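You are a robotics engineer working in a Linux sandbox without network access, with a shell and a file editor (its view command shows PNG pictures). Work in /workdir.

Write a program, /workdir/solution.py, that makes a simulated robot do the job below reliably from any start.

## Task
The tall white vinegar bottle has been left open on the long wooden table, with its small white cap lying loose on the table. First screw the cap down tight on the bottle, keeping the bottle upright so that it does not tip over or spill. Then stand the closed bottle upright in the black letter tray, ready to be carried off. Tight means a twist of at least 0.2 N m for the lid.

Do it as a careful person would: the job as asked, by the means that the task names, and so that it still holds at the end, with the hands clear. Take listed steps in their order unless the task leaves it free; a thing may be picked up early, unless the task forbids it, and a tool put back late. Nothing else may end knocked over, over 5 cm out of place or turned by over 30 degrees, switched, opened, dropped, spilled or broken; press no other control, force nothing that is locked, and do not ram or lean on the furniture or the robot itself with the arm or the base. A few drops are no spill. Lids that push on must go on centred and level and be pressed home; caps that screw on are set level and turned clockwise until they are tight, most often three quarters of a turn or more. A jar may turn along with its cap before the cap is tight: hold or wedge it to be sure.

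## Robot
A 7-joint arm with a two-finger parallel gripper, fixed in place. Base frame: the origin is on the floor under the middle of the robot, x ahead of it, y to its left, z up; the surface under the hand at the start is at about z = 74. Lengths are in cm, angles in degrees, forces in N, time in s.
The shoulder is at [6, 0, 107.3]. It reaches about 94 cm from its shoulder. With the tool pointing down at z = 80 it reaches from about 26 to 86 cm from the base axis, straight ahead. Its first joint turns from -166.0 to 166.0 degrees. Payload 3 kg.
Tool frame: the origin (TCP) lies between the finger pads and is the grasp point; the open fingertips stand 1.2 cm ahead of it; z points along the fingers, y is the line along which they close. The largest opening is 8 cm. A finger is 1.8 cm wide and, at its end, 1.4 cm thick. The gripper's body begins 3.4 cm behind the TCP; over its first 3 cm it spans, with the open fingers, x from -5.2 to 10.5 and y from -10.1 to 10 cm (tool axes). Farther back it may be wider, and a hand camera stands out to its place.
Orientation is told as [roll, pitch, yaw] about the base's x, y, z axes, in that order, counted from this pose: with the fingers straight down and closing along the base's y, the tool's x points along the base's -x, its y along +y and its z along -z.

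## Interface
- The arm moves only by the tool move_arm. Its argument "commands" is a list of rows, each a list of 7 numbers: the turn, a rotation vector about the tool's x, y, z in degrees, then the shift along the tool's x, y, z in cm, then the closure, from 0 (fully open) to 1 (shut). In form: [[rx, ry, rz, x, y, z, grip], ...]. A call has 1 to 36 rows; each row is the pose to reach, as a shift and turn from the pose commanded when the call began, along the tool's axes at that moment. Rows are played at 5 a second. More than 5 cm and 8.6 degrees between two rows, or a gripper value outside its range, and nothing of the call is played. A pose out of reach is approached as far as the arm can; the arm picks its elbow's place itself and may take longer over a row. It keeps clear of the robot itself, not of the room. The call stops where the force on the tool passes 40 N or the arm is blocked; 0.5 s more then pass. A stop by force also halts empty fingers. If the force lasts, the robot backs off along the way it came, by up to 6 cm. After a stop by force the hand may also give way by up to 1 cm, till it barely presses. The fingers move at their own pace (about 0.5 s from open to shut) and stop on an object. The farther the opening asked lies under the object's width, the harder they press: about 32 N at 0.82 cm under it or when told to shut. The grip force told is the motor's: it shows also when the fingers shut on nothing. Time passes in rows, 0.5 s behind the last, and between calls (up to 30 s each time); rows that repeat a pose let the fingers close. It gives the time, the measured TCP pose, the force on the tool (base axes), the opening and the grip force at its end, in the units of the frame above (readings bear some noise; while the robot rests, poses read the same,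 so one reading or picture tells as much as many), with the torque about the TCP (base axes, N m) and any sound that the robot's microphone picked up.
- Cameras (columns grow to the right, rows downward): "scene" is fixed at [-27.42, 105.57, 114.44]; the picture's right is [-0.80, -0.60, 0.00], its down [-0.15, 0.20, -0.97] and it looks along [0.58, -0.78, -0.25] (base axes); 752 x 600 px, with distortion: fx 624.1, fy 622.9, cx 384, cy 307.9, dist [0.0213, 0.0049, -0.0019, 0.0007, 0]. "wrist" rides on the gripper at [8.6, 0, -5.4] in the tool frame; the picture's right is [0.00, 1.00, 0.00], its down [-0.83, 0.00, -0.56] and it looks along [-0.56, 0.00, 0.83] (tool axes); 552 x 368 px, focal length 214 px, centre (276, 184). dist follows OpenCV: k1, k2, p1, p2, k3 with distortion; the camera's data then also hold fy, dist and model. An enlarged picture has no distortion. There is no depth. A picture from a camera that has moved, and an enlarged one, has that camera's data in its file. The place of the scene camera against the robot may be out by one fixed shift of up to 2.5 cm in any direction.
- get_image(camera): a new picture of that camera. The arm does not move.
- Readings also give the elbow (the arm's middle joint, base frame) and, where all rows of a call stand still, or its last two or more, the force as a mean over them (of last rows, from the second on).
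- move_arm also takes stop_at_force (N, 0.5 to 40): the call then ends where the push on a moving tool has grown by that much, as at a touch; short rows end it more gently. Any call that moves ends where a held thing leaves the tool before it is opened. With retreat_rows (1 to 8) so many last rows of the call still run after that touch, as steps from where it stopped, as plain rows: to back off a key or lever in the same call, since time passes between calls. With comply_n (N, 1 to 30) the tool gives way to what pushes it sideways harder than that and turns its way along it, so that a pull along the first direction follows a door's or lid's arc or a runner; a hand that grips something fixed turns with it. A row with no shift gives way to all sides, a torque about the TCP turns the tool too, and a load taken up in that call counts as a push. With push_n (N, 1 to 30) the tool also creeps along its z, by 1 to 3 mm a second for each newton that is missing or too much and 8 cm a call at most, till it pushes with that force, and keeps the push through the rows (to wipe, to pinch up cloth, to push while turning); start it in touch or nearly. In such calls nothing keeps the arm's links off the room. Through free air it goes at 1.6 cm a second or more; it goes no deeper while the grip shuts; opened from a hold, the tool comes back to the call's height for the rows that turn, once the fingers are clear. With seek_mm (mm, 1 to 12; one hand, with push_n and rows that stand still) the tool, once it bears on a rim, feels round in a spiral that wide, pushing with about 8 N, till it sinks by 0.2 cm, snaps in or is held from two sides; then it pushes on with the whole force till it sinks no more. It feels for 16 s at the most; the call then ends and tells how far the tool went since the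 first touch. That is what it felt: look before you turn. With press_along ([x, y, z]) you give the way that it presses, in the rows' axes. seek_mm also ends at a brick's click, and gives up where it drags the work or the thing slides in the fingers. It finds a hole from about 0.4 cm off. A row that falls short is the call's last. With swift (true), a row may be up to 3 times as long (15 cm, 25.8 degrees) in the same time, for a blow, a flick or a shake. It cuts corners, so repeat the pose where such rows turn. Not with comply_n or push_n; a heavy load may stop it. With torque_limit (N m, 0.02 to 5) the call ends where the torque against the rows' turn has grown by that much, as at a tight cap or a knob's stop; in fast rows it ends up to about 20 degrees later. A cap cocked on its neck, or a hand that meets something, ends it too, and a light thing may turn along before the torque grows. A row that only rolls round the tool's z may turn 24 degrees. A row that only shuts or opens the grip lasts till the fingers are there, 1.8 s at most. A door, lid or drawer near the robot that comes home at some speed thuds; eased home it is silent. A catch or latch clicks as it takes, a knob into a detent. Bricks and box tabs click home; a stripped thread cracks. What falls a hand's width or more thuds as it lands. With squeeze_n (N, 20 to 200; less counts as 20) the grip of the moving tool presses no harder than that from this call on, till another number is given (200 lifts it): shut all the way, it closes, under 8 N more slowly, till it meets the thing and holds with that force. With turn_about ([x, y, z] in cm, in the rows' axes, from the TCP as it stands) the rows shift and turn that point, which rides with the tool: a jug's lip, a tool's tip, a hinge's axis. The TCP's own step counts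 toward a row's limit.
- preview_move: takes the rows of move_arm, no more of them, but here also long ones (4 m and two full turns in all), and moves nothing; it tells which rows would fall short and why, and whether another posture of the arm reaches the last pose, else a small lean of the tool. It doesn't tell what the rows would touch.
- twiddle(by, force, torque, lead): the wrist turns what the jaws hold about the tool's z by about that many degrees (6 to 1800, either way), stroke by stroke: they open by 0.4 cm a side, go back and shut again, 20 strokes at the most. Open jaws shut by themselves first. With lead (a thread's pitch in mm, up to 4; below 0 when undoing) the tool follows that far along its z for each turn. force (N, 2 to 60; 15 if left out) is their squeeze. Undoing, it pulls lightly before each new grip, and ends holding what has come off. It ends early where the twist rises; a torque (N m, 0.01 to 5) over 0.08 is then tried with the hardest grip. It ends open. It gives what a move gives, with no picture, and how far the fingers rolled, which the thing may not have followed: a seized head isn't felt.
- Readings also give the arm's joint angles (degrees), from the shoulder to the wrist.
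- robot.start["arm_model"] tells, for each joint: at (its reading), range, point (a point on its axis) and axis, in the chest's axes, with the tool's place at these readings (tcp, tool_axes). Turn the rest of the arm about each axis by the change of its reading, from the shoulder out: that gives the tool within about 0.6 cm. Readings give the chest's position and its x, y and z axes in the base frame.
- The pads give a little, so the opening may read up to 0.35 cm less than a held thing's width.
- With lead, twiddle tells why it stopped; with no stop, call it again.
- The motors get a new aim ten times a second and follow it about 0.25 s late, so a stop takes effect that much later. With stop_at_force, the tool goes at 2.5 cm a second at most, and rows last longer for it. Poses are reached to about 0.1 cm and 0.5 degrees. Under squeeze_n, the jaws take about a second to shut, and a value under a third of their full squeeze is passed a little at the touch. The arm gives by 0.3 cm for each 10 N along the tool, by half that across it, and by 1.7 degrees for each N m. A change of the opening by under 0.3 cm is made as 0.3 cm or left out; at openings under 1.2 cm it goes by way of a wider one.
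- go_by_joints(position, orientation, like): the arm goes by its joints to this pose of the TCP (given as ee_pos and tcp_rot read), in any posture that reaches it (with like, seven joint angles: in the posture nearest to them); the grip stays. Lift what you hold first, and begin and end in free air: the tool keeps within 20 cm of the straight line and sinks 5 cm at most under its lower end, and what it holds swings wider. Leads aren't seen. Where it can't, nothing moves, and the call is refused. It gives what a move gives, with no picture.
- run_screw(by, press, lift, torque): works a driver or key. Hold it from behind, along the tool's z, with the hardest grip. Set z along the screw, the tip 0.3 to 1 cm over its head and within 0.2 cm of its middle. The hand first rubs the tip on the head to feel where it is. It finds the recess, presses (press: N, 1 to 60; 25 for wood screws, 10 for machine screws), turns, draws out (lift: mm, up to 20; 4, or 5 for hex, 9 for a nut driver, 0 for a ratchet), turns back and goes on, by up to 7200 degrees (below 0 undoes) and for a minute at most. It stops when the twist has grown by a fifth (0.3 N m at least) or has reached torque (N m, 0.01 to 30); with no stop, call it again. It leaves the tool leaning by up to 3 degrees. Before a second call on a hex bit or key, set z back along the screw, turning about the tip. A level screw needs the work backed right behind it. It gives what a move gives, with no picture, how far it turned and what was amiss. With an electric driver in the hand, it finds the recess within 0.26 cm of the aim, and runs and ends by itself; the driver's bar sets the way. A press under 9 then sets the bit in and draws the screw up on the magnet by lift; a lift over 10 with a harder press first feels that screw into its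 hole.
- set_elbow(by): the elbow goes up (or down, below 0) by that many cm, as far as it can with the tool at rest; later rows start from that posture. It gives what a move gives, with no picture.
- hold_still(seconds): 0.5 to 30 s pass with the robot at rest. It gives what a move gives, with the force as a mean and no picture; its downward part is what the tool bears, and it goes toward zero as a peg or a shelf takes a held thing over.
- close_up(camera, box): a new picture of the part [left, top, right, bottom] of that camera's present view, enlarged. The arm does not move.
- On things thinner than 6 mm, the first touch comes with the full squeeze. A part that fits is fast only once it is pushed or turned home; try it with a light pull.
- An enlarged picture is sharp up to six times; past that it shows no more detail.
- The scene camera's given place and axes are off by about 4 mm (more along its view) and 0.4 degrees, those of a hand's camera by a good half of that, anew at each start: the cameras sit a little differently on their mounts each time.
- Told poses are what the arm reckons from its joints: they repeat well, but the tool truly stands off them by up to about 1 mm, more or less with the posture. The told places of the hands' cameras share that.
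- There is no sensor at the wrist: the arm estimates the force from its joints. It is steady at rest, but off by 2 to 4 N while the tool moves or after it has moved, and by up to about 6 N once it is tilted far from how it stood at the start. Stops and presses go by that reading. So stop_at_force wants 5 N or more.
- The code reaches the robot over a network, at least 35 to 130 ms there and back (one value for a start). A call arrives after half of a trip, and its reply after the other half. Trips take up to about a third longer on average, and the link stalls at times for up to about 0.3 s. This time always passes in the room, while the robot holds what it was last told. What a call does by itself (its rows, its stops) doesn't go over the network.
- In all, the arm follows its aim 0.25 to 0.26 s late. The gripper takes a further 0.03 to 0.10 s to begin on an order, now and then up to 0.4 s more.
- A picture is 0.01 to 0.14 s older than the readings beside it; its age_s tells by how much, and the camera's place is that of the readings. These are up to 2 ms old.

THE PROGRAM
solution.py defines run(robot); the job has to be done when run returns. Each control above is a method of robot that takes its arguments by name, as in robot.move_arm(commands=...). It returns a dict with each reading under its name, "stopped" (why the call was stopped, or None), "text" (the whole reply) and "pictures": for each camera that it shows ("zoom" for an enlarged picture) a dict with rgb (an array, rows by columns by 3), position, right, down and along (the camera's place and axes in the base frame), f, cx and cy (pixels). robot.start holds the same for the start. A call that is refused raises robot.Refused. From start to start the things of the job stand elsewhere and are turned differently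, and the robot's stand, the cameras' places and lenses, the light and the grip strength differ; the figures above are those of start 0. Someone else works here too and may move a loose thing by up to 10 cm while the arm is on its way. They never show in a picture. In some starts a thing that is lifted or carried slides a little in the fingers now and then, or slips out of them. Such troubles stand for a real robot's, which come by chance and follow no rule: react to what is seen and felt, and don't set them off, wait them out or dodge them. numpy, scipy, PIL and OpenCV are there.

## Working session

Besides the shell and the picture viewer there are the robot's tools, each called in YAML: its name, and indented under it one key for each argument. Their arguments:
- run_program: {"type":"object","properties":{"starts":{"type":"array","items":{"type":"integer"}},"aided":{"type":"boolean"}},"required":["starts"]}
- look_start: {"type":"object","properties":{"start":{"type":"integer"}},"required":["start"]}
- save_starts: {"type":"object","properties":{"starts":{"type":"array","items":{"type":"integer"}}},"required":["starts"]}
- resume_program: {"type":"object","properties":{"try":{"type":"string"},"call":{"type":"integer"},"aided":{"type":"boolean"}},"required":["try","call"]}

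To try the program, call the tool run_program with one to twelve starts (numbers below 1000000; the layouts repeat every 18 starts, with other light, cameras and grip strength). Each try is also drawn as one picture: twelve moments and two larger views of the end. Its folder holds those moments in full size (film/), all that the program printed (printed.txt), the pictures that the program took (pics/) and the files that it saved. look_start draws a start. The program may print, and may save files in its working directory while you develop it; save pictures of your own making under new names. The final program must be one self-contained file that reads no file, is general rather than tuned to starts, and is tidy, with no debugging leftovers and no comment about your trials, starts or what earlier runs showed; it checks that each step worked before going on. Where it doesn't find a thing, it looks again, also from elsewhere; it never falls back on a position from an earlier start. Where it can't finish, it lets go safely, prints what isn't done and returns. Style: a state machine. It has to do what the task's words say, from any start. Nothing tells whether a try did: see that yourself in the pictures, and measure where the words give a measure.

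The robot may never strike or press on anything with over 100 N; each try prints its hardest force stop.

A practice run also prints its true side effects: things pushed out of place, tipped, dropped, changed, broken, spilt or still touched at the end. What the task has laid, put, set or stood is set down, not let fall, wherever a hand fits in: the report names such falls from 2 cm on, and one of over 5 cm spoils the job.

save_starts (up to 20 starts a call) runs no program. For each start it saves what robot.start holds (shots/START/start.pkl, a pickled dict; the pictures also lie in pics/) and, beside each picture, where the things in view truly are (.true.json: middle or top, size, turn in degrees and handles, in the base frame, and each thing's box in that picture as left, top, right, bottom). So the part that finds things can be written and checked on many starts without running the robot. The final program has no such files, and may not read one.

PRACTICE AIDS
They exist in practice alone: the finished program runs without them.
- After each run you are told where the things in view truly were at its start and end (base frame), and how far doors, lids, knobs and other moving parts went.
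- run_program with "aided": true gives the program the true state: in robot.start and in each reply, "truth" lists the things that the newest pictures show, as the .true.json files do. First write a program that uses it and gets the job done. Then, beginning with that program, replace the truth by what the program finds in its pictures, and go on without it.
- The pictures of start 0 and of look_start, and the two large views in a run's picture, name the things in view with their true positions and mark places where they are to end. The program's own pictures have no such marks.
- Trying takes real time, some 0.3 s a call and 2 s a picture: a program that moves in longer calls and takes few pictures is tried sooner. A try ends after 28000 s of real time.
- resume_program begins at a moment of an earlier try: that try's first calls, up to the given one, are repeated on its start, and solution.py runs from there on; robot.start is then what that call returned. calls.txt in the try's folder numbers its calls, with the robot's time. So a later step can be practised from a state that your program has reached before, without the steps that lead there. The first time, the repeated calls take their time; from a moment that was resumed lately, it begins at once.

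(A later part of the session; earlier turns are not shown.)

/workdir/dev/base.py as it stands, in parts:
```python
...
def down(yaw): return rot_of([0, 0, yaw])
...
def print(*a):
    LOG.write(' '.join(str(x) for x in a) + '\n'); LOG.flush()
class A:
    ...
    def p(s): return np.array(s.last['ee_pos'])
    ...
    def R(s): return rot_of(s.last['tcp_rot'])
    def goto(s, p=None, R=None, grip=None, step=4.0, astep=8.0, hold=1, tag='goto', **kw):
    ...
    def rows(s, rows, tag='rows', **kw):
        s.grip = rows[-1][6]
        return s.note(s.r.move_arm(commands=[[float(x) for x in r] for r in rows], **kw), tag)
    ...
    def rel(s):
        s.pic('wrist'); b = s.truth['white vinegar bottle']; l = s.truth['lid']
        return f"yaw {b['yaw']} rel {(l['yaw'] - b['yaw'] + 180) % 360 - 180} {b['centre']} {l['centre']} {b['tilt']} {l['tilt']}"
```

```bash
cd /workdir && cat dev/e5.py; cat runs/006_start0/printed.txt | cut -c1-230 | grep -v '^     >' | tail -70
```

```text
def run(robot):
    a = A(robot); a.grip = 1
    def rel():
        a.pic('scene', [420, 220, 520, 460]); b = a.truth['white vinegar bottle']; l = a.truth['lid']
        return f"yaw {b['yaw']} rel {(l['yaw'] - b['yaw'] + 180) % 360 - 180} {b['centre']} {l['centre']} {b['tilt']}"
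    def regrip(yaw=150, z=99.4):
        a.rows([[0, 0, 0, 0, 0, 0, 1]] * 6, push_n=1, tag='unload')
        a.rows([[0, 0, 0, 0, 0, 0, 0.3]] * 3)
        p = a.p; p[2] = z
        a.goto(p, down(60), astep=8)
        a.goto(p, down(yaw), astep=8)
        rel(); b = a.truth['lid']['centre']
        a.goto([b[0], b[1], z], down(yaw), astep=8)
        a.rows([[0, 0, 0, 0, 0, 0, 1]] * 3, squeeze_n=200)
        p0 = a.p; f0 = np.array(a.last['force'])
        u = p0[:2] - [6, 0]; u = np.append(u / np.linalg.norm(u), 0)
        d = a.R.T @ (-0.35 * u)
        a.rows([[0, 0, 0, d[0] * k / 4, d[1] * k / 4, 0.25 * k, 1] for k in range(1, 5)], tag='pre')
        a.rows([[0, 0, 0, 0, 0, 0, 1]] * 4, push_n=30, tag='push')
        print('RES push', a.p - p0, np.array(a.last['force']) - f0)
    def step(deg, n, back=True):
        a.rows([[0, 0, deg * k / n, 0, 0, 0, 1] for k in range(1, n + 1)], push_n=30)
        m1 = a.last['moment'][2]; f = a.last['force']
        m2 = m1
        if back:
            a.rows([[0, 0, -0.6, 0, 0, 0, 1]] * 2, push_n=30)
            m2 = a.last['moment'][2]
        print('RES', deg, f'M {m1} back {m2} diff {m1 - m2:.2f}', f, a.p, a.last['tcp_rot'], rel())
    regrip(170)
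    for i in range(20): step(6, 4)
    for i in range(5): step(30, 12)
    for j in range(2):
        regrip(170)
        for i in range(8): step(30, 10, back=False)
    a.save()
[rows] t=103.5 p=[12.29, 34.15, 99.13] r=[0.1, -0.8, 67.1] F=[-3.7, 0.3, 31.8] M=[0.01, 0.03, -0.14] o=3.46 g=31.3 q7=0.1 stop=None pics=[]
RES 6 M 0.1 back -0.14 diff 0.24 [-1.7, -2.2, 30.3] [12.29 34.15 99.13] [0.1, -0.8, 67.1] yaw -89.0 rel -106.0 [12.3, 34.2, 86.7] [12.3, 34.2, 98.9] 0
[rows] t=105.1 p=[12.34, 34.12, 99.13] r=[0.0, -0.6, 61.7] F=[1.3, 0.7, 27.2] M=[-0.11, -0.03, 0.12] o=3.46 g=31.6 q7=5.0 stop=None pics=[]
[rows] t=106.1 p=[12.34, 34.12, 99.13] r=[0.1, -0.8, 61.7] F=[1.5, 1.1, 29.4] M=[-0.25, -0.03, -0.04] o=3.46 g=31.7 q7=4.9 stop=None pics=[]
RES 6 M 0.12 back -0.04 diff 0.16 [1.3, 0.7, 27.2] [12.34 34.12 99.13] [0.1, -0.8, 61.7] yaw -94.0 rel -106.0 [12.4, 34.2, 86.6] [12.4, 34.2, 98.9] 0
[rows] t=109.3 p=[12.38, 34.05, 99.12] r=[0.2, -0.5, 32.3] F=[2.4, -1.5, 30.5] M=[-0.18, -0.02, 0.12] o=3.46 g=31.4 q7=31.1 stop=None pics=[]
[rows] t=110.3 p=[12.38, 34.05, 99.12] r=[0.2, -0.4, 32.4] F=[1.8, -5.2, 31.4] M=[-0.15, -0.02, 0.0] o=3.46 g=31.6 q7=31.1 stop=None pics=[]
RES 30 M 0.12 back 0.0 diff 0.12 [2.4, -1.5, 30.5] [12.38 34.05 99.12] [0.2, -0.4, 32.4] yaw -120.0 rel -109.0 [12.4, 34.1, 86.6] [12.4, 34.1, 98.9] 0
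[rows] t=113.5 p=[12.37, 34.06, 99.11] r=[0.1, -0.1, 3.1] F=[0.9, -1.8, 28.6] M=[0.03, -0.02, 0.19] o=3.46 g=31.4 q7=56.9 stop=None pics=[]
[rows] t=114.5 p=[12.37, 34.06, 99.11] r=[0.2, 0.0, 3.2] F=[1.6, -5.2, 32.4] M=[0.02, -0.02, -0.02] o=3.46 g=31.6 q7=56.8 stop=None pics=[]
RES 30 M 0.19 back -0.02 diff 0.21 [0.9, -1.8, 28.6] [12.37 34.06 99.11] [0.2, 0.0, 3.2] yaw -144.0 rel -114.0 [12.4, 34.1, 86.6] [12.4, 34.1, 98.8] 0
[rows] t=117.6 p=[12.34, 34.03, 99.11] r=[0.2, 0.1, -26.5] F=[2.3, -1.3, 31.3] M=[-0.1, 0.19, 0.33] o=3.46 g=31.2 q7=82.9 stop=None pics=[]
[rows] t=118.6 p=[12.34, 34.03, 99.11] r=[0.1, 0.1, -26.4] F=[2.7, -2.3, 29.7] M=[-0.06, 0.08, 0.08] o=3.46 g=31.2 q7=82.8 stop=None pics=[]
RES 30 M 0.33 back 0.08 diff 0.25 [2.3, -1.3, 31.3] [12.34 34.03 99.11] [0.1, 0.1, -26.4] yaw -173.0 rel -114.0 [12.4, 34.0, 86.6] [12.4, 34.0, 98.8] 0
[rows] t=121.8 p=[12.36, 34.04, 99.11] r=[0.2, 0.3, -55.7] F=[0.3, 1.3, 28.1] M=[-0.41, 0.09, 0.2] o=3.46 g=31.6 q7=108.4 stop=None pics=[]
[rows] t=122.8 p=[12.36, 34.04, 99.11] r=[0.1, 0.3, -55.7] F=[0.5, -2.0, 30.6] M=[-0.37, -0.03, 0.09] o=3.46 g=31.6 q7=108.3 stop=None pics=[]
RES 30 M 0.2 back 0.09 diff 0.11 [0.3, 1.3, 28.1] [12.36 34.04 99.11] [0.1, 0.3, -55.7] yaw 158.0 rel -114.0 [12.4, 34.0, 86.6] [12.4, 34.0, 98.8] 0
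[rows] t=125.2 p=[12.36, 34.03, 99.11] r=[0.1, 0.4, -73.4] F=[1.7, -3.1, 31.7] M=[-0.07, 0.22, 0.13] o=3.46 g=30.7 q7=119.0 stop=None pics=[]
[rows] t=126.2 p=[12.36, 34.03, 99.11] r=[0.0, 0.4, -73.3] F=[1.9, -2.3, 28.3] M=[-0.04, 0.12, 0.03] o=3.46 g=31.4 q7=118.9 stop=None pics=[]
RES 30 M 0.13 back 0.03 diff 0.10 [1.7, -3.1, 31.7] [12.36 34.03 99.11] [0.0, 0.4, -73.3] yaw 141.0 rel -115.0 [12.4, 34.0, 86.6] [12.4, 34.0, 98.8] 0
[unload] t=128.1 p=[12.22, 33.88, 99.13] r=[0.2, 0.2, -72.9] F=[1.3, 1.1, 1.0] M=[0.29, -0.04, 0.02] o=3.46 g=30.6 q7=118.7 stop=None pics=[]
[rows] t=129.5 p=[12.25, 33.84, 99.12] r=[-0.3, 0.0, -72.9] F=[0.2, -1.0, 2.1] M=[0.03, 0.14, 0.01] o=5.54 g=0.0 q7=118.6 stop=None pics=[]
[goto] t=133.8 p=[12.3, 33.84, 99.39] r=[0.0, -0.1, 59.9] F=[-0.8, -0.8, 0.2] M=[0.06, -0.04, 0.0] o=5.54 g=0.1 q7=1.2 stop=None pics=[]
[goto] t=137.4 p=[12.22, 33.84, 99.36] r=[0.0, 0.0, 169.8] F=[-0.2, -1.9, 1.5] M=[0.07, -0.04, -0.06] o=5.54 g=0.1 q7=-96.7 stop=None pics=[]
[goto] t=138.5 p=[12.3, 33.9, 99.47] r=[0.0, 0.0, 169.9] F=[-0.6, -1.0, 1.8] M=[0.01, -0.07, -0.07] o=5.54 g=0.1 q7=-96.8 stop=None pics=[]
[rows] t=139.9 p=[12.3, 33.91, 99.46] r=[0.1, 0.0, 169.9] F=[-0.2, -0.4, 1.5] M=[-0.01, -0.04, -0.08] o=3.49 g=31.8 q7=-96.8 stop=None pics=[]
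[pre] t=141.4 p=[12.29, 33.79, 99.47] r=[-0.5, 0.0, 169.9] F=[-1.4, 1.1, 24.6] M=[0.04, -0.01, -0.04] o=3.49 g=32.0 q7=-97.0 stop=None pics=[]
[push] t=142.8 p=[12.29, 33.87, 99.46] r=[-0.8, 0.0, 169.9] F=[-0.1, 1.1, 28.6] M=[0.2, -0.04, -0.04] o=3.49 g=31.5 q7=-96.9 stop=None pics=[]
RES push [-0.01 -0.04  0.  ] [ 0.1  1.5 27.1]
[rows] t=145.4 p=[12.28, 33.8, 99.37] r=[-0.4, -0.2, 140.9] F=[-2.9, -0.1, 30.1] M=[-0.02, 0.03, 0.31] o=3.49 g=32.2 q7=-71.0 stop=None pics=[]
RES 30 M 0.31 back 0.31 diff 0.00 [-2.9, -0.1, 30.1] [12.28 33.8  99.37] [-0.4, -0.2, 140.9] yaw 114.0 rel -115.0 [12.3, 33.8, 86.6] [12.3, 33.8, 98.8] 0
[rows] t=148.2 p=[12.29, 33.87, 99.32] r=[-1.0, -0.4, 110.8] F=[1.4, -2.2, 32.1] M=[0.15, 0.04, 0.37] o=3.49 g=32.2 q7=-43.5 stop=None pics=[]
RES 30 M 0.37 back 0.37 diff 0.00 [1.4, -2.2, 32.1] [12.29 33.87 99.32] [-1.0, -0.4, 110.8] yaw 85.0 rel -115.0 [12.3, 33.9, 86.6] [12.3, 33.9, 98.8] 0
[rows] t=150.9 p=[12.33, 33.79, 99.31] r=[-1.0, -0.6, 80.2] F=[1.3, -1.3, 30.5] M=[0.05, -0.42, 0.1] o=3.49 g=31.6 q7=-16.1 stop=None pics=[]
RES 30 M 0.1 back 0.1 diff 0.00 [1.3, -1.3, 30.5] [12.33 33.79 99.31] [-1.0, -0.6, 80.2] yaw 55.0 rel -114.0 [12.3, 33.8, 86.6] [12.3, 33.8, 98.8] 0
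[rows] t=153.7 p=[12.27, 33.82, 98.87] r=[0.0, -0.8, 50.9] F=[0.5, -1.7, 27.7] M=[0.08, 0.21, 0.11] o=3.53 g=32.1 q7=9.5 stop=None pics=[]
RES 30 M 0.11 back 0.11 diff 0.00 [0.5, -1.7, 27.7] [12.27 33.82 98.87] [0.0, -0.8, 50.9] yaw 33.0 rel -115.0 [12.2, 33.8, 86.6] [12.2, 33.8, 98.8] 0
[rows] t=156.4 p=[12.32, 33.75, 98.81] r=[-0.2, -0.6, 20.9] F=[2.4, -2.2, 29.9] M=[-0.28, -0.02, 0.31] o=3.49 g=32.1 q7=36.2 stop=None pics=[]
RES 30 M 0.31 back 0.31 diff 0.00 [2.4, -2.2, 29.9] [12.32 33.75 98.81] [-0.2, -0.6, 20.9] yaw 3.0 rel -114.0 [12.3, 33.7, 86.6] [12.3, 33.7, 98.8] 0
[rows] t=159.2 p=[12.38, 33.69, 98.79] r=[-0.2, -0.5, -9.2] F=[1.5, -1.1, 27.7] M=[-0.42, -0.05, 0.22] o=3.49 g=32.0 q7=62.6 stop=None pics=[]
RES 30 M 0.22 back 0.22 diff 0.00 [1.5, -1.1, 27.7] [12.38 33.69 98.79] [-0.2, -0.5, -9.2] yaw -27.0 rel -114.0 [12.3, 33.7, 86.6] [12.3, 33.7, 98.8] 0
[rows] t=161.9 p=[12.26, 33.59, 98.8] r=[-0.3, -0.2, -39.5] F=[1.7, -5.1, 32.5] M=[-0.37, 0.31, 0.11] o=3.49 g=31.7 q7=89.1 stop=None pics=[]
RES 30 M 0.11 back 0.11 diff 0.00 [1.7, -5.1, 32.5] [12.26 33.59 98.8 ] [-0.3, -0.2, -39.5] yaw -57.0 rel -114.0 [12.2, 33.6, 86.7] [12.2, 33.6, 98.8] 0
[rows] t=164.7 p=[12.31, 33.69, 98.81] r=[-0.2, 0.0, -69.6] F=[1.0, -3.0, 30.2] M=[-0.13, 0.15, 0.1] o=3.49 g=31.9 q7=115.5 stop=None pics=[]
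RES 30 M 0.1 back 0.1 diff 0.00 [1.0, -3.0, 30.2] [12.31 33.69 98.81] [-0.2, 0.0, -69.6] yaw -87.0 rel -114.0 [12.3, 33.8, 86.6] [12.3, 33.8, 98.8] 0
[unload] t=166.6 p=[12.27, 33.54, 98.84] r=[-0.2, 0.0, -70.1] F=[0.3, -2.0, 1.4] M=[0.12, 0.1, -0.1] o=3.49 g=31.6 q7=115.9 stop=None pics=[]
[rows] t=168.1 p=[12.29, 33.55, 98.86] r=[-0.2, -0.1, -70.0] F=[0.7, -1.5, 1.4] M=[0.09, -0.05, -0.07] o=5.58 g=0.1 q7=115.9 stop=None pics=[]
[goto] t=172.3 p=[12.25, 33.52, 99.11] r=[0.1, -0.2, 60.1] F=[-0.7, -1.7, -8.2] M=[0.25, 0.06, 0.05] o=5.62 g=0.2 q7=0.9 stop=None pics=[]
[goto] t=175.9 p=[12.25, 33.53, 99.69] r=[-0.1, 0.1, 169.9] F=[0.7, -1.2, 1.9] M=[0.08, 0.16, -0.1] o=5.62 g=0.1 q7=-96.5 stop=None pics=[]
[goto] t=177.0 p=[13.51, 32.18, 99.4] r=[-0.1, 0.1, 169.8] F=[-1.9, -2.1, 0.9] M=[0.17, -0.11, -0.05] o=5.62 g=0.0 q7=-98.4 stop=None pics=[]
[rows] t=178.4 p=[13.52, 32.18, 99.4] r=[-0.1, 0.1, 170.3] F=[-0.6, -1.6, 0.6] M=[0.16, 0.02, -0.06] o=3.46 g=32.1 q7=-98.8 stop=None pics=[]
[pre] t=179.9 p=[13.52, 32.18, 99.39] r=[-0.4, 0.1, 170.3] F=[-1.5, -0.4, 23.2] M=[-0.02, 0.09, -0.06] o=3.46 g=31.8 q7=-98.9 stop=None pics=[]
[push] t=181.3 p=[13.52, 32.18, 99.39] r=[-0.5, 0.2, 170.2] F=[-2.4, -2.8, 28.8] M=[-0.01, 0.08, -0.14] o=3.46 g=32.0 q7=-98.8 stop=None pics=[]
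RES push [ 0.    0.   -0.01] [-1.8 -1.2 28.2]
[rows] t=183.9 p=[13.51, 32.21, 99.36] r=[-0.3, -0.2, 140.7] F=[-2.6, -1.5, 30.8] M=[0.15, 0.12, 0.2] o=3.46 g=32.0 q7=-72.7 stop=None pics=[]
RES 30 M 0.2 back 0.2 diff 0.00 [-2.6, -1.5, 30.8] [13.51 32.21 99.36] [-0.3, -0.2, 140.7] yaw 18.0 rel -114.0 [13.5, 32.2, 86.6] [13.5, 32.2, 98.8] 0
[rows] t=186.7 p=[13.55, 32.14, 99.19] r=[-0.4, -0.3, 110.3] F=[1.0, -1.9, 27.4] M=[0.11, 0.1, 0.07] o=3.46 g=31.7 q7=-45.8 stop=None pics=[]
RES 30 M 0.07 back 0.07 diff 0.00 [1.0, -1.9, 27.4] [13.55 32.14 99.19] [-0.4, -0.3, 110.3] yaw -8.0 rel -114.0 [13.6, 32.1, 86.6] [13.6, 32.1, 98.8] 0
[rows] t=189.4 p=[13.5, 32.23, 99.14] r=[-0.1, -0.4, 80.6] F=[0.6, -2.1, 32.0] M=[0.03, 0.25, 0.34] o=3.46 g=31.3 q7=-19.4 stop=None pics=[]
RES 30 M 0.34 back 0.34 diff 0.00 [0.6, -2.1, 32.0] [13.5  32.23 99.14] [-0.1, -0.4, 80.6] yaw -36.0 rel -115.0 [13.5, 32.2, 86.6] [13.5, 32.2, 98.8] 0
[rows] t=192.2 p=[13.55, 32.2, 99.14] r=[0.1, -0.4, 50.7] F=[0.0, 0.2, 30.9] M=[-0.09, -0.02, 0.12] o=3.46 g=31.4 q7=6.8 stop=None pics=[]
RES 30 M 0.12 back 0.12 diff 0.00 [0.0, 0.2, 30.9] [13.55 32.2  99.14] [0.1, -0.4, 50.7] yaw -66.0 rel -114.0 [13.5, 32.2, 86.6] [13.5, 32.2, 98.8] 0
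[rows] t=194.9 p=[13.52, 32.18, 99.14] r=[0.2, -0.3, 20.6] F=[1.0, -2.3, 29.5] M=[-0.03, 0.07, 0.28] o=3.46 g=31.7 q7=33.4 stop=None pics=[]
RES 30 M 0.28 back 0.28 diff 0.00 [1.0, -2.3, 29.5] [13.52 32.18 99.14] [0.2, -0.3, 20.6] yaw -96.0 rel -114.0 [13.5, 32.2, 86.6] [13.5, 32.2, 98.8] 0
[rows] t=197.7 p=[13.55, 32.1, 99.12] r=[0.2, -0.1, -9.7] F=[0.9, -3.4, 28.3] M=[-0.07, 0.28, 0.19] o=3.46 g=31.7 q7=59.9 stop=None pics=[]
RES 30 M 0.19 back 0.19 diff 0.00 [0.9, -3.4, 28.3] [13.55 32.1  99.12] [0.2, -0.1, -9.7] yaw -126.0 rel -114.0 [13.5, 32.1, 86.6] [13.5, 32.1, 98.8] 0
[rows] t=200.4 p=[13.51, 32.11, 99.12] r=[0.2, -0.1, -39.3] F=[-0.3, -2.4, 30.9] M=[-0.11, 0.37, 0.23] o=3.46 g=31.6 q7=86.0 stop=None pics=[]
RES 30 M 0.23 back 0.23 diff 0.00 [-0.3, -2.4, 30.9] [13.51 32.11 99.12] [0.2, -0.1, -39.3] yaw -155.0 rel -115.0 [13.5, 32.1, 86.6] [13.5, 32.1, 98.8] 0
[rows] t=203.2 p=[13.51, 32.07, 99.12] r=[0.2, 0.2, -69.6] F=[1.6, -2.1, 28.8] M=[-0.36, 0.29, 0.24] o=3.46 g=31.4 q7=112.6 stop=None pics=[]
RES 30 M 0.24 back 0.24 diff 0.00 [1.6, -2.1, 28.8] [13.51 32.07 99.12] [0.2, 0.2, -69.6] yaw 174.0 rel -114.0 [13.5, 32.1, 86.6] [13.5, 32.1, 98.8] 0
```

```bash
cd /workdir && cat > dev/e8.py <<'EOF'
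def run(robot):
    a = A(robot); a.grip = 0.3
    def relv():
        a.rel(); b = a.truth['white vinegar bottle']; l = a.truth['lid']
        return (l['yaw'] - b['yaw'] + 180) % 360 - 180
    def attempt(name, dz, P, sign=1, top=False, yaw=170, total=150):
        a.goto([*a.p[:2], 101.6], None, grip=0.3)
        a.goto([*a.p[:2], 101.6], down(60)); a.goto(None, down(yaw))
        a.rel(); b = a.truth['lid']['centre']; zt = 99.7
        g = 1
        if top:
            g = 1 - top / 8
            a.goto([b[0], b[1], 101.6], down(yaw), grip=g, hold=3)
            a.goto([b[0], b[1], zt + 1.25], down(yaw), step=0.3)
        else:
            a.goto([b[0], b[1], zt + dz], down(yaw), step=1)
            a.goto([b[0], b[1], zt + dz], down(yaw), step=1)
            a.rows([[0, 0, 0, 0, 0, 0, 1]] * 3, squeeze_n=200)
        p0 = a.p; f0 = np.array(a.last['force'])
        u = p0[:2] - [6, 0]; u = np.append(u / np.linalg.norm(u), 0)
        d = a.R.T @ (-0.35 * P / 30 * u)
        a.rows([[0, 0, 0, d[0] * k / 4, d[1] * k / 4, 0.25 * k * P / 30, g] for k in range(1, 5)], tag='pre')
        a.rows([[0, 0, 0, 0, 0, 0, g]] * 4, push_n=P, tag='push')
        print('RES', name, 'p0', p0, 'push', (a.p - p0).round(2), a.last['opening'], a.last['grip_force'], 'rel', relv())
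        for i in range(total // 30):
            a.rows([[0, 0, sign * 5 * k, 0, 0, 0, g] for k in range(1, 7)], push_n=P)
            r = relv()
            print('RES   ', a.p, a.last['tcp_rot'], a.last['force'], a.last['moment'][2], a.last['opening'], a.rel())
            if sign < 0 and r > 105: break
            if a.p[2] < 99.1: break
        d = a.R.T @ (0.35 * P / 30 * u)
        a.rows([[0, 0, 0, d[0] * k / 4, d[1] * k / 4, -0.26 * k * P / 30, g] for k in range(1, 5)], tag='unload')
        print('RES   unloaded', a.p, a.last['force'])
    def loosen(): attempt('loosen', 0.2, 25, sign=-1, yaw=-40)
    attempt('dz+0.3 P30', 0.3, 30); loosen()
    attempt('dz-0.1 P20', -0.1, 20); loosen()
    attempt('dz+0.6 P30', 0.6, 30); loosen()
    attempt('dz+0.3 P20', 0.3, 20); loosen()
    attempt('top 2.0 P30', 0, 30, top=2.0)
    a.goto([*a.p[:2], 102], None)
EOF
cat dev/base.py dev/e8.py > solution.py
```

```text
(no output)
```

resume_program:
  try: "008_start10"
  call: 40
  aided: true

```text
start 10: the program ran to its end; ended at 283 s after 234 calls; force stops 0; side effects: none; picture: runs/009_start10/film.png
truly, at the start (base frame, cm): white vinegar bottle middle [43.3, 19.6, 86.6], turned 166.0 degrees; outgoing tray middle [25.4, 75.6, 77.0], turned -45.0 degrees
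truly, at the end (base frame, cm): white vinegar bottle middle [26.9, 35.9, 86.6], turned 49.0 degrees; outgoing tray middle [25.4, 75.6, 77.0], turned -45.0 degrees; lid middle [26.9, 35.9, 98.8], turned 129.0 degrees; letter middle [40.2, 55.8, 74.1], turned -48.0 degrees
```

```bash
cd /workdir && grep RES runs/009_start10/log.txt | cut -c1-220
```

```text
RES dz+0.3 P30 p0 [26.97 36.2  99.98] push [-0.01 -0.01 -0.2 ] 3.44 24.4 rel 109.0
RES    [26.98 36.12 99.7 ] [-0.6, -0.2, 140.7] [1.7, 0.1, 26.9] 0.01 3.44 yaw 157.0 rel 87.0 [27.0, 36.1, 86.6] [27.0, 36.1, 98.9] 0 0
RES    [26.95 36.25 99.63] [-1.1, -0.7, 110.8] [1.3, -0.1, 30.4] 0.24 3.46 yaw 134.0 rel 81.0 [27.0, 36.2, 86.6] [27.0, 36.2, 98.8] 0 0
RES    [27.   36.1  99.32] [0.0, -0.6, 80.3] [2.3, 1.2, 23.9] 0.07 3.49 yaw 107.0 rel 80.0 [27.0, 36.0, 86.6] [27.0, 36.0, 98.8] 0 0
RES    [26.94 36.16 99.13] [0.1, -0.9, 50.5] [1.3, 1.0, 28.1] 0.32 3.51 yaw 79.0 rel 80.0 [26.9, 36.1, 86.6] [26.9, 36.1, 98.8] 0 0
RES    [26.95 36.2  99.13] [0.1, -0.4, 20.4] [-0.2, 1.4, 29.4] 0.23 3.51 yaw 50.0 rel 79.0 [26.9, 36.2, 86.6] [26.9, 36.2, 98.8] 0 0
RES   unloaded [26.97 36.24 99.15] [-0.3, -1.4, 7.2]
RES loosen p0 [26.93 36.22 99.84] push [-0.02 -0.02 -0.02] 3.49 23.9 rel 80.0
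RES    [26.89 36.01 99.15] [0.1, -0.2, -10.7] [0.6, -2.8, 20.6] -0.09 3.51 yaw 70.0 rel 80.0 [26.8, 36.0, 86.6] [26.8, 36.0, 98.8] 0 0
RES    [26.93 36.13 99.13] [0.0, -0.2, 19.3] [0.5, -0.1, 25.4] -0.3 3.51 yaw 99.0 rel 80.0 [26.9, 36.1, 86.6] [26.9, 36.1, 98.8] 0 0
RES    [26.93 36.15 99.13] [0.0, -0.2, 49.5] [1.5, 0.3, 23.1] -0.21 3.49 yaw 128.0 rel 81.0 [26.9, 36.1, 86.6] [26.9, 36.1, 98.8] 0 0
RES    [26.83 36.18 99.16] [-0.2, -0.4, 79.4] [-0.8, 4.5, 24.3] -0.18 3.49 yaw 157.0 rel 82.0 [26.8, 36.2, 86.6] [26.8, 36.2, 98.8] 0 0
RES    [26.9  36.11 99.13] [-0.1, 0.0, 109.4] [1.3, -0.8, 25.2] -0.3 3.49 yaw -174.0 rel 83.0 [26.9, 36.1, 86.6] [26.9, 36.1, 98.8] 0 0
RES   unloaded [26.92 36.15 99.14] [1.5, -0.5, 5.0]
RES dz-0.1 P20 p0 [26.95 36.1  99.68] push [0. 0. 0.] 3.46 24.1 rel 82.0
RES    [26.95 36.05 99.58] [-0.4, -0.2, 140.4] [3.4, -0.3, 18.2] 0.12 3.49 yaw 158.0 rel 82.0 [26.9, 36.1, 86.6] [26.9, 36.1, 98.8] 0 0
RES    [26.97 36.04 99.4 ] [-0.2, -0.2, 110.4] [1.1, -0.6, 19.0] 0.16 3.44 yaw 131.0 rel 82.0 [26.9, 36.1, 86.6] [26.9, 36.1, 98.8] 0 0
RES    [27.02 36.08 99.39] [-0.3, -0.3, 80.5] [2.8, -0.7, 22.0] 0.28 3.44 yaw 102.0 rel 81.0 [27.0, 36.1, 86.6] [27.0, 36.1, 98.8] 0 0
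RES    [26.95 36.07 99.27] [-0.1, -0.5, 50.4] [3.6, -0.2, 17.7] 0.03 3.46 yaw 72.0 rel 82.0 [27.0, 36.1, 86.6] [27.0, 36.1, 98.8] 0 0
RES    [26.94 36.09 99.14] [0.1, -0.2, 20.3] [3.2, 0.5, 19.6] 0.08 3.46 yaw 42.0 rel 82.0 [27.0, 36.1, 86.6] [27.0, 36.1, 98.8] 0 0
RES   unloaded [26.94 36.1  99.15] [1.7, -0.7, 5.6]
RES loosen p0 [27.   36.06 99.88] push [ 0.   -0.01 -0.22] 3.49 23.6 rel 82.0
RES    [26.97 36.01 99.36] [0.7, -0.4, -10.1] [3.5, 1.5, 20.9] -0.05 3.46 yaw 65.0 rel 81.0 [26.8, 36.0, 86.6] [26.8, 36.0, 98.8] 0 0
RES    [26.97 36.   99.13] [0.0, -0.4, 19.8] [2.4, -1.4, 27.0] -0.1 3.46 yaw 91.0 rel 82.0 [26.8, 35.9, 86.6] [26.8, 35.9, 98.8] 0 0
RES    [26.96 36.03 99.13] [-0.1, -0.4, 49.7] [-0.9, 0.4, 23.7] -0.16 3.46 yaw 120.0 rel 83.0 [26.9, 35.9, 86.6] [26.9, 35.9, 98.8] 0 0
RES    [26.97 36.04 99.13] [-0.2, -0.4, 79.7] [0.3, -1.1, 25.7] -0.25 3.46 yaw 149.0 rel 84.0 [26.9, 35.9, 86.6] [26.9, 35.9, 98.8] 0 0
RES    [26.97 36.   99.13] [-0.2, -0.3, 109.6] [2.2, 1.0, 23.9] 0.0 3.46 yaw 179.0 rel 83.0 [27.0, 35.9, 86.6] [27.0, 35.9, 98.9] 0 0
RES   unloaded [27.02 36.08 99.16] [0.5, -0.8, 8.0]
RES dz+0.6 P30 p0 [ 27.02  35.91 100.23] push [ 0.    0.01 -0.17] 3.49 24.5 rel 84.0
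RES    [27.   36.03 99.91] [-1.4, 0.0, 140.3] [-0.5, 2.8, 27.3] 0.07 3.46 yaw 157.0 rel 80.0 [27.0, 36.0, 86.6] [27.0, 36.0, 98.8] 0 0
RES    [27.07 35.99 99.58] [-0.8, -0.4, 110.3] [3.6, 3.6, 26.9] 0.05 3.46 yaw 132.0 rel 80.0 [27.1, 35.9, 86.7] [27.1, 35.9, 98.8] 0 0
RES    [26.99 35.92 99.14] [-0.2, -0.8, 80.7] [-2.6, 2.2, 28.2] 0.16 3.49 yaw 107.0 rel 80.0 [27.0, 35.8, 86.6] [27.0, 35.8, 98.8] 0 0
RES    [27.03 35.9  99.14] [0.0, -0.9, 50.4] [1.6, -1.8, 30.8] 0.33 3.49 yaw 77.0 rel 80.0 [26.9, 35.8, 86.6] [26.9, 35.8, 98.8] 0 0
RES    [27.06 35.89 99.14] [0.1, -0.6, 20.5] [0.6, -1.0, 29.6] 0.42 3.49 yaw 47.0 rel 80.0 [26.9, 35.9, 86.6] [26.9, 35.9, 98.8] 0 0
RES   unloaded [27.07 35.93 99.15] [0.4, -0.7, 5.5]
RES loosen p0 [26.89 35.91 99.88] push [-0.01 -0.03 -0.24] 3.53 23.7 rel 81.0
RES    [26.91 35.96 99.29] [0.5, -0.5, -10.1] [1.0, 2.6, 23.7] -0.02 3.51 yaw 71.0 rel 80.0 [26.9, 36.0, 86.6] [26.9, 36.0, 98.8] 0 0
RES    [26.85 35.88 99.15] [0.1, -0.3, 19.6] [2.1, 3.2, 22.4] -0.23 3.49 yaw 97.0 rel 80.0 [26.8, 35.9, 86.6] [26.8, 35.9, 98.8] 0 0
RES    [26.87 35.89 99.15] [0.0, -0.4, 49.3] [0.3, 0.7, 21.9] -0.16 3.49 yaw 126.0 rel 81.0 [26.8, 35.9, 86.6] [26.8, 35.9, 98.8] 0 0
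RES    [26.84 35.92 99.15] [-0.1, -0.7, 79.4] [0.7, 0.3, 25.0] -0.41 3.49 yaw 155.0 rel 81.0 [26.8, 35.9, 86.6] [26.8, 35.9, 98.8] 0 0
RES    [26.88 35.86 99.15] [-0.1, -0.2, 109.5] [-0.5, -2.0, 26.4] -0.33 3.46 yaw -176.0 rel 82.0 [26.9, 35.9, 86.6] [26.9, 35.9, 98.8] 0 0
RES   unloaded [26.9  35.88 99.16] [-0.1, -0.7, 7.0]
RES dz+0.3 P20 p0 [ 26.91  35.91 100.03] push [ 0.    0.   -0.02] 3.46 24.6 rel 82.0
RES    [26.93 35.94 99.98] [-0.3, 0.3, 140.2] [0.2, 1.5, 20.9] 0.1 3.46 yaw 155.0 rel 82.0 [26.9, 36.0, 86.6] [26.9, 36.0, 98.8] 0 0
RES    [26.93 35.93 99.97] [-0.4, 0.0, 110.4] [1.5, -0.3, 21.1] 0.19 3.46 yaw 126.0 rel 81.0 [26.9, 36.0, 86.6] [26.9, 36.0, 98.8] 0 0
RES    [26.93 35.89 99.97] [-0.3, -0.4, 80.2] [0.6, 1.3, 20.4] 0.26 3.46 yaw 96.0 rel 81.0 [26.9, 35.9, 86.6] [26.9, 35.9, 98.8] 0 0
RES    [ 26.94  35.89 100.  ] [0.0, -0.4, 50.4] [3.5, -0.1, 19.7] 0.25 3.44 yaw 66.0 rel 82.0 [26.9, 35.9, 86.6] [26.9, 35.9, 98.8] 0 0
RES    [27.   35.94 99.97] [0.1, -0.5, 20.2] [2.5, 2.4, 19.3] -0.12 3.44 yaw 36.0 rel 81.0 [27.0, 36.0, 86.7] [27.0, 35.9, 98.9] 0 0
RES   unloaded [27.03 35.97 99.98] [-0.5, -1.2, 7.3]
RES loosen p0 [26.96 36.02 99.86] push [ 0.03 -0.01 -0.04] 3.44 24.2 rel 82.0
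RES    [26.99 35.91 99.69] [0.3, -0.6, -10.3] [2.2, 0.7, 24.4] -0.19 3.44 yaw 62.0 rel 81.0 [27.0, 35.9, 86.6] [27.0, 35.9, 98.8] 0 0
RES    [26.91 35.99 99.64] [0.7, -0.8, 19.8] [3.2, 0.1, 23.6] -0.13 3.46 yaw 91.0 rel 82.0 [27.0, 36.0, 86.6] [27.0, 36.0, 98.8] 0 0
RES    [26.95 35.92 99.14] [0.0, -0.7, 49.4] [0.3, -1.5, 23.0] -0.17 3.51 yaw 117.0 rel 82.0 [27.0, 36.0, 86.6] [27.0, 36.0, 98.8] 0 0
RES    [26.98 35.97 99.15] [-0.2, -0.7, 79.7] [1.1, 0.6, 25.1] -0.37 3.49 yaw 147.0 rel 82.0 [27.0, 36.0, 86.6] [27.0, 36.0, 98.8] 0 0
RES    [26.86 35.96 99.14] [-0.3, -0.4, 109.8] [0.6, 2.5, 22.3] -0.38 3.49 yaw 176.0 rel 83.0 [26.8, 36.0, 86.6] [26.8, 36.0, 98.8] 0 0
RES   unloaded [26.9  35.98 99.16] [0.2, 0.2, 5.9]
RES top 2.0 P30 p0 [ 26.86  35.9  100.97] push [-0.11  0.   -0.09] 1.97 0.1 rel 82.0
RES    [ 26.74  35.82 100.87] [-0.5, 0.3, 140.4] [3.2, 0.4, 31.2] 0.33 1.97 yaw 153.0 rel 80.0 [26.7, 35.9, 86.6] [26.7, 35.9, 98.8] 0 0
RES    [ 26.74  35.82 100.87] [-0.5, -0.4, 110.5] [1.6, 0.2, 31.4] 0.06 1.97 yaw 127.0 rel 80.0 [26.8, 35.9, 86.6] [26.8, 35.9, 98.8] 0 0
RES    [ 26.74  35.85 100.87] [-0.2, -0.3, 80.8] [0.8, 0.1, 27.3] 0.22 1.97 yaw 102.0 rel 79.0 [26.8, 35.9, 86.6] [26.8, 35.9, 98.8] 0 0
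RES    [ 26.76  35.86 100.87] [0.0, -0.6, 50.5] [0.2, 0.8, 33.9] 0.29 1.97 yaw 75.0 rel 80.0 [26.9, 35.9, 86.6] [26.9, 35.9, 98.8] 0 0
RES    [ 26.77  35.88 100.87] [0.3, -0.6, 20.7] [2.7, 1.8, 29.4] 0.3 1.97 yaw 49.0 rel 80.0 [26.9, 35.9, 86.6] [26.9, 35.9, 98.8] 0 0
RES   unloaded [ 26.78  35.91 100.89] [0.7, -1.1, 8.7]
```

```bash
cd /workdir && cat > dev/e9.py <<'EOF'
def run(robot):
    a = A(robot); a.grip = 0.3
    g = 1 - 2.0 / 8
    def seat(yaw):
        a.goto([*a.p[:2], 102], None, grip=g)
        a.goto(None, down(60)); a.goto(None, down(yaw))
        a.rel(); b = a.truth['lid']['centre']
        a.goto([b[0], b[1], 101.6], down(yaw), grip=g, hold=3)
        a.goto([b[0], b[1], 100.95], down(yaw), step=0.3)
    def press(P):
        u = a.p[:2] - [6, 0]; u = np.append(u / np.linalg.norm(u), 0)
        d = a.R.T @ (-0.3 * P / 30 * u)
        a.rows([[0, 0, 0, d[0] * k / 4, d[1] * k / 4, 0.25 * k * P / 30, g] for k in range(1, 5)], tag='pre')
        a.rows([[0, 0, 0, 0, 0, 0, g]] * 4, push_n=min(P, 30), tag='push')
        return d
    def unpress(d, P):
        u = a.p[:2] - [6, 0]; u = np.append(u / np.linalg.norm(u), 0)
        d = a.R.T @ (0.3 * P / 30 * u)
        a.rows([[0, 0, 0, d[0] * k / 4, d[1] * k / 4, -0.33 * k * P / 30, g] for k in range(1, 5)], tag='unload')
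    for P in (10, 15, 20, 25, 30):
        seat(170); d = press(P); ms = []; fs = []; rs = []
        for i in range(12):
            a.rows([[0, 0, 5 * k, 0, 0, 0, g] for k in range(1, 5)], push_n=P)
            ms.append(a.last['moment'][2]); fs.append(a.last['force'][2])
            if i % 3 == 2: print('RES    ', a.last['tcp_rot'], a.rel())
        print('RES P', P, 'Mz', ms, 'mean', np.mean(ms).round(3), 'Fz', np.mean(fs).round(1))
        unpress(d, P)
    seat(170); d = press(30)
    for tl in (0.15, 0.2, 0.25, 0.3, 0.35, 0.4, 0.45, 0.5):
        y0 = a.last['tcp_rot'][2]
        a.rows([[0, 0, -0.6, 0, 0, 0, g]] * 4, push_n=30); m0 = a.last['moment'][2]
        r = a.rows([[0, 0, 2 * k, 0, 0, 0, g] for k in range(1, 13)], push_n=30, torque_limit=tl)
        print('RES tl', tl, 'm0', m0, 'turned', round(y0 - a.last['tcp_rot'][2], 1), a.last['moment'][2], a.last['force'][2], r['stopped'], a.rel())
    a.rows([[0, 0, 0, 0, 0, 0, g]] * 4, push_n=30)
    for i in range(4):
        d = a.R.T @ np.array([-0.35, 0.2, 0])
        a.rows([[0, 0, 0, d[0] * k / 2, d[1] * k / 2, 0, g] for k in range(1, 3)], push_n=30)
        print('RES slide', a.p, a.last['force'], a.last['moment'], a.rel())
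    for i in range(4):
        d = -a.R.T @ np.array([-0.35, 0.2, 0])
        a.rows([[0, 0, 0, d[0] * k / 2, d[1] * k / 2, 0, g] for k in range(1, 3)], push_n=30)
        print('RES slide', a.p, a.last['force'], a.last['moment'], a.rel())
    unpress(d, 30)
    a.goto([*a.p[:2], 103], None)
EOF
cat dev/base.py dev/e9.py > solution.py
```

```text
(no output)
```

resume_program:
  try: "008_start10"
  call: 40
  aided: true

```text
start 10: the program ran to its end; ended at 287 s after 176 calls; force stops 0; side effects: none; picture: runs/010_start10/film.png
truly, at the start (base frame, cm): white vinegar bottle middle [43.3, 19.6, 86.6], turned 166.0 degrees; outgoing tray middle [25.4, 75.6, 77.0], turned -45.0 degrees
truly, at the end (base frame, cm): white vinegar bottle middle [32.0, 39.8, 86.6], turned 141.0 degrees; outgoing tray middle [25.4, 75.6, 77.0], turned -45.0 degrees; lid middle [32.0, 39.8, 98.8], turned -139.0 degrees; letter middle [40.2, 55.8, 74.1], turned -48.0 degrees; letter middle [50.5, 66.0, 74.1], turned -43.0 degrees; contract middle [66.4, 38.1, 74.2], turned 43.0 degrees
```

```bash
cd /workdir && grep RES runs/010_start10/log.txt | cut -c1-260
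```

```text
RES     [0.0, 0.1, 110.3] yaw 147.0 rel 97.0 [26.6, 36.4, 86.7] [26.6, 36.4, 98.9] 0 0
RES     [0.4, 0.1, 50.6] yaw 124.0 rel 97.0 [26.3, 37.4, 86.7] [26.4, 37.4, 98.9] 1 1
RES     [0.3, 0.4, -9.5] yaw 120.0 rel 96.0 [26.8, 38.1, 86.8] [27.3, 38.6, 99.0] 4 4
RES     [0.2, 0.1, -69.8] yaw 120.0 rel 96.0 [27.3, 37.9, 86.9] [28.5, 38.3, 99.0] 6 6
RES P 10 Mz [0.0, -0.05, -0.04, -0.05, 0.09, 0.02, 0.0, 0.13, 0.01, 0.04, 0.01, -0.07] mean 0.007 Fz 10.1
RES     [-0.6, -0.1, 110.3] yaw 96.0 rel 93.0 [25.6, 38.1, 86.6] [25.6, 38.1, 98.9] 0 0
RES     [0.2, -0.6, 50.0] yaw 70.0 rel 92.0 [26.0, 38.9, 86.7] [26.0, 38.9, 98.9] 0 0
RES     [1.1, -0.6, -9.9] yaw 30.0 rel 91.0 [27.7, 39.1, 86.7] [27.7, 39.0, 98.9] 0 1
RES     [1.3, 0.3, -70.1] yaw -16.0 rel 92.0 [28.9, 37.4, 86.7] [28.5, 37.2, 98.9] 2 2
RES P 15 Mz [0.09, -0.13, -0.05, 0.23, 0.09, -0.06, 0.03, -0.02, 0.08, 0.11, -0.02, 0.1] mean 0.038 Fz 15.0
RES     [-0.2, -0.5, 110.0] yaw -41.0 rel 88.0 [28.9, 37.9, 86.7] [28.9, 37.9, 98.9] 0 0
RES     [0.3, -0.7, 50.1] yaw -69.0 rel 86.0 [29.2, 38.6, 86.7] [29.2, 38.6, 98.9] 0 0
RES     [1.6, -0.4, -10.0] yaw -104.0 rel 86.0 [30.5, 38.9, 86.7] [30.5, 38.9, 98.9] 0 0
RES     [1.2, 0.3, -69.9] yaw -145.0 rel 86.0 [31.4, 37.3, 86.7] [31.4, 37.3, 98.9] 0 0
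RES P 20 Mz [0.14, 0.0, -0.08, 0.0, 0.04, 0.02, -0.04, -0.1, 0.06, 0.01, 0.07, 0.2] mean 0.027 Fz 19.3
RES     [-0.5, -0.2, 110.7] yaw -175.0 rel 80.0 [31.3, 37.7, 86.6] [31.3, 37.7, 98.8] 0 0
RES     [-0.2, -0.9, 50.3] yaw 136.0 rel 80.0 [31.8, 37.9, 86.6] [31.8, 37.9, 98.8] 0 0
RES     [0.4, -0.7, -9.7] yaw 84.0 rel 80.0 [32.0, 37.3, 86.6] [32.0, 37.3, 98.8] 0 0
RES     [0.6, 0.0, -69.4] yaw 49.0 rel 80.0 [31.7, 37.3, 86.6] [31.7, 37.3, 98.8] 0 0
RES P 25 Mz [0.08, 0.11, 0.1, 0.14, 0.19, 0.14, 0.28, 0.09, 0.18, 0.08, 0.36, 0.2] mean 0.162 Fz 24.6
RES     [-0.5, 0.0, 110.4] yaw -3.0 rel 80.0 [31.7, 37.4, 86.6] [31.7, 37.4, 98.8] 0 0
RES     [-0.1, -0.4, 50.6] yaw -54.0 rel 80.0 [31.9, 37.5, 86.6] [31.9, 37.5, 98.8] 0 0
RES     [0.2, -0.4, -9.7] yaw -107.0 rel 80.0 [32.0, 37.3, 86.6] [32.0, 37.3, 98.8] 0 0
RES     [0.6, 0.3, -69.4] yaw -158.0 rel 80.0 [32.0, 37.2, 86.6] [32.0, 37.2, 98.8] 0 0
RES P 30 Mz [0.3, 0.08, 0.32, 0.25, 0.14, 0.07, 0.14, 0.07, 0.31, 0.44, 0.28, 0.07] mean 0.206 Fz 29.9
RES tl 0.15 m0 -0.21 turned 0.0 -0.03 4.4 stopped in row 2: the torque grew by the amount asked; the commanded pose is now the measured one yaw -159.0 rel 80.0 [32.0, 37.2, 86.7] [32.0, 37.3, 98.9] 0 0
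RES tl 0.2 m0 0.03 turned 4.8 0.36 3.9 stopped in row 4: the torque grew by the amount asked; the commanded pose is now the measured one yaw -164.0 rel 80.0 [31.9, 37.5, 86.7] [31.9, 37.5, 98.9] 0 0
RES tl 0.25 m0 0.34 turned 22.9 0.13 30.5 None yaw -174.0 rel 80.0 [31.8, 37.8, 86.6] [31.8, 37.8, 98.8] 0 0
RES tl 0.3 m0 0.01 turned 2.2 0.09 4.7 stopped in row 3: the torque grew by the amount asked; the commanded pose is now the measured one yaw -177.0 rel 80.0 [31.7, 37.9, 86.6] [31.7, 37.9, 98.8] 0 0
RES tl 0.35 m0 0.0 turned 22.8 0.2 29.8 None yaw 174.0 rel 80.0 [31.6, 38.3, 86.6] [31.6, 38.3, 98.8] 0 0
RES tl 0.4 m0 0.03 turned 23.4 0.15 30.6 None yaw 165.0 rel 80.0 [31.5, 38.7, 86.6] [31.5, 38.7, 98.8] 0 0
RES tl 0.45 m0 -0.02 turned 23.6 0.16 29.9 None yaw 154.0 rel 80.0 [31.6, 39.2, 86.7] [31.6, 39.2, 98.8] 0 0
RES tl 0.5 m0 0.0 turned 23.3 -0.08 30.4 None yaw 141.0 rel 80.0 [32.0, 39.8, 86.7] [32.0, 39.8, 98.8] 0 0
RES slide [ 32.16  38.   100.82] [4.3, 1.3, 29.2] [0.21, 0.37, -0.07] yaw 141.0 rel 80.0 [32.0, 39.8, 86.7] [32.0, 39.7, 98.8] 0 0
RES slide [ 31.85  38.15 100.88] [4.7, -0.9, 30.8] [-0.03, 0.41, -0.05] yaw 141.0 rel 80.0 [31.8, 39.8, 86.7] [31.7, 39.9, 98.9] 1 1
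RES slide [ 31.41  38.32 100.91] [5.2, -0.7, 27.5] [0.05, 0.45, -0.07] yaw 141.0 rel 80.0 [31.6, 39.9, 86.7] [31.2, 40.1, 98.9] 2 2
RES slide [ 31.06  38.6  100.93] [4.1, -1.4, 30.8] [0.06, 0.53, 0.0] yaw 141.0 rel 80.0 [31.4, 40.0, 86.8] [30.9, 40.3, 99.0] 3 3
RES slide [ 31.42  38.43 100.9 ] [2.8, -1.1, 29.1] [0.02, 0.46, -0.05] yaw 141.0 rel 80.0 [31.6, 40.0, 86.7] [31.3, 40.1, 98.9] 2 2
RES slide [ 31.79  38.23 100.88] [2.5, -0.2, 28.5] [-0.09, 0.43, -0.07] yaw 141.0 rel 80.0 [31.8, 39.9, 86.7] [31.6, 40.0, 98.9] 1 1
RES slide [ 32.13  38.06 100.85] [3.1, -0.5, 29.4] [-0.09, 0.44, -0.06] yaw 141.0 rel 80.0 [32.0, 39.8, 86.7] [32.0, 39.8, 98.9] 0 0
RES slide [ 32.23  37.99 100.83] [-4.2, 2.3, 30.9] [-0.11, 0.46, -0.04] yaw 141.0 rel 80.0 [32.0, 39.8, 86.6] [32.0, 39.8, 98.8] 0 0
```

```bash
cd /workdir && cat dev/sheet.py && cat > dev/ds.py <<'EOF'
import pickle, numpy as np, cv2, sys
def load(run):
    return pickle.load(open(f'/workdir/runs/{run}/shots.pkl', 'rb'))
def sheet(ims, cols, out, scale=1.0):
    h = max(i.shape[0] for i in ims); w = max(i.shape[1] for i in ims)
    rows = (len(ims) + cols - 1) // cols
    S = np.zeros((rows * h, cols * w, 3), np.uint8)
    for k, im in enumerate(ims):
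        if im.ndim == 2: im = np.dstack([im] * 3)
        S[k // cols * h:k // cols * h + im.shape[0], k % cols * w:k % cols * w + im.shape[1]] = im
    if scale != 1: S = cv2.resize(S, None, fx=scale, fy=scale, interpolation=cv2.INTER_AREA)
    cv2.imwrite(out, S[:, :, ::-1])
EOF
cd dev && python -c "
from ds import *
D={s:load(f'007_start{s}') for s in range(1,13)}
for tag in ('over25','over65','near','tray'):
    sheet([[x for x in D[s] if x['tag']==tag][0]['pic']['rgb'] for s in D],3,f'/tmp/{tag}.png')
sheet([x['pic']['rgb'] for s in (1,2,3,4,5,6) for x in D[s] if x['tag']=='mouth'],5,'/tmp/mouth.png',0.65)
"
```

```text
import sys
from PIL import Image, ImageDraw
def sheet(files, out, cols=3, w=552, h=400):
    rows=(len(files)+cols-1)//cols
    im=Image.new('RGB',(cols*w,rows*h))
    for i,f in enumerate(files):
        a=Image.open(f).convert('RGB') if isinstance(f,str) else Image.fromarray(f)
        s=min(w/a.width,h/a.height); a=a.resize((int(a.width*s),int(a.height*s)),Image.BICUBIC)
        if isinstance(f,str): ImageDraw.Draw(a).text((3,3),'/'.join(f.split('/')[-3:]),fill=(255,255,0))
        im.paste(a,(w*(i%cols),h*(i//cols)))
    im.save(out)
if __name__=='__main__':
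    sheet(sys.argv[3:],sys.argv[1],int(sys.argv[2]))
```

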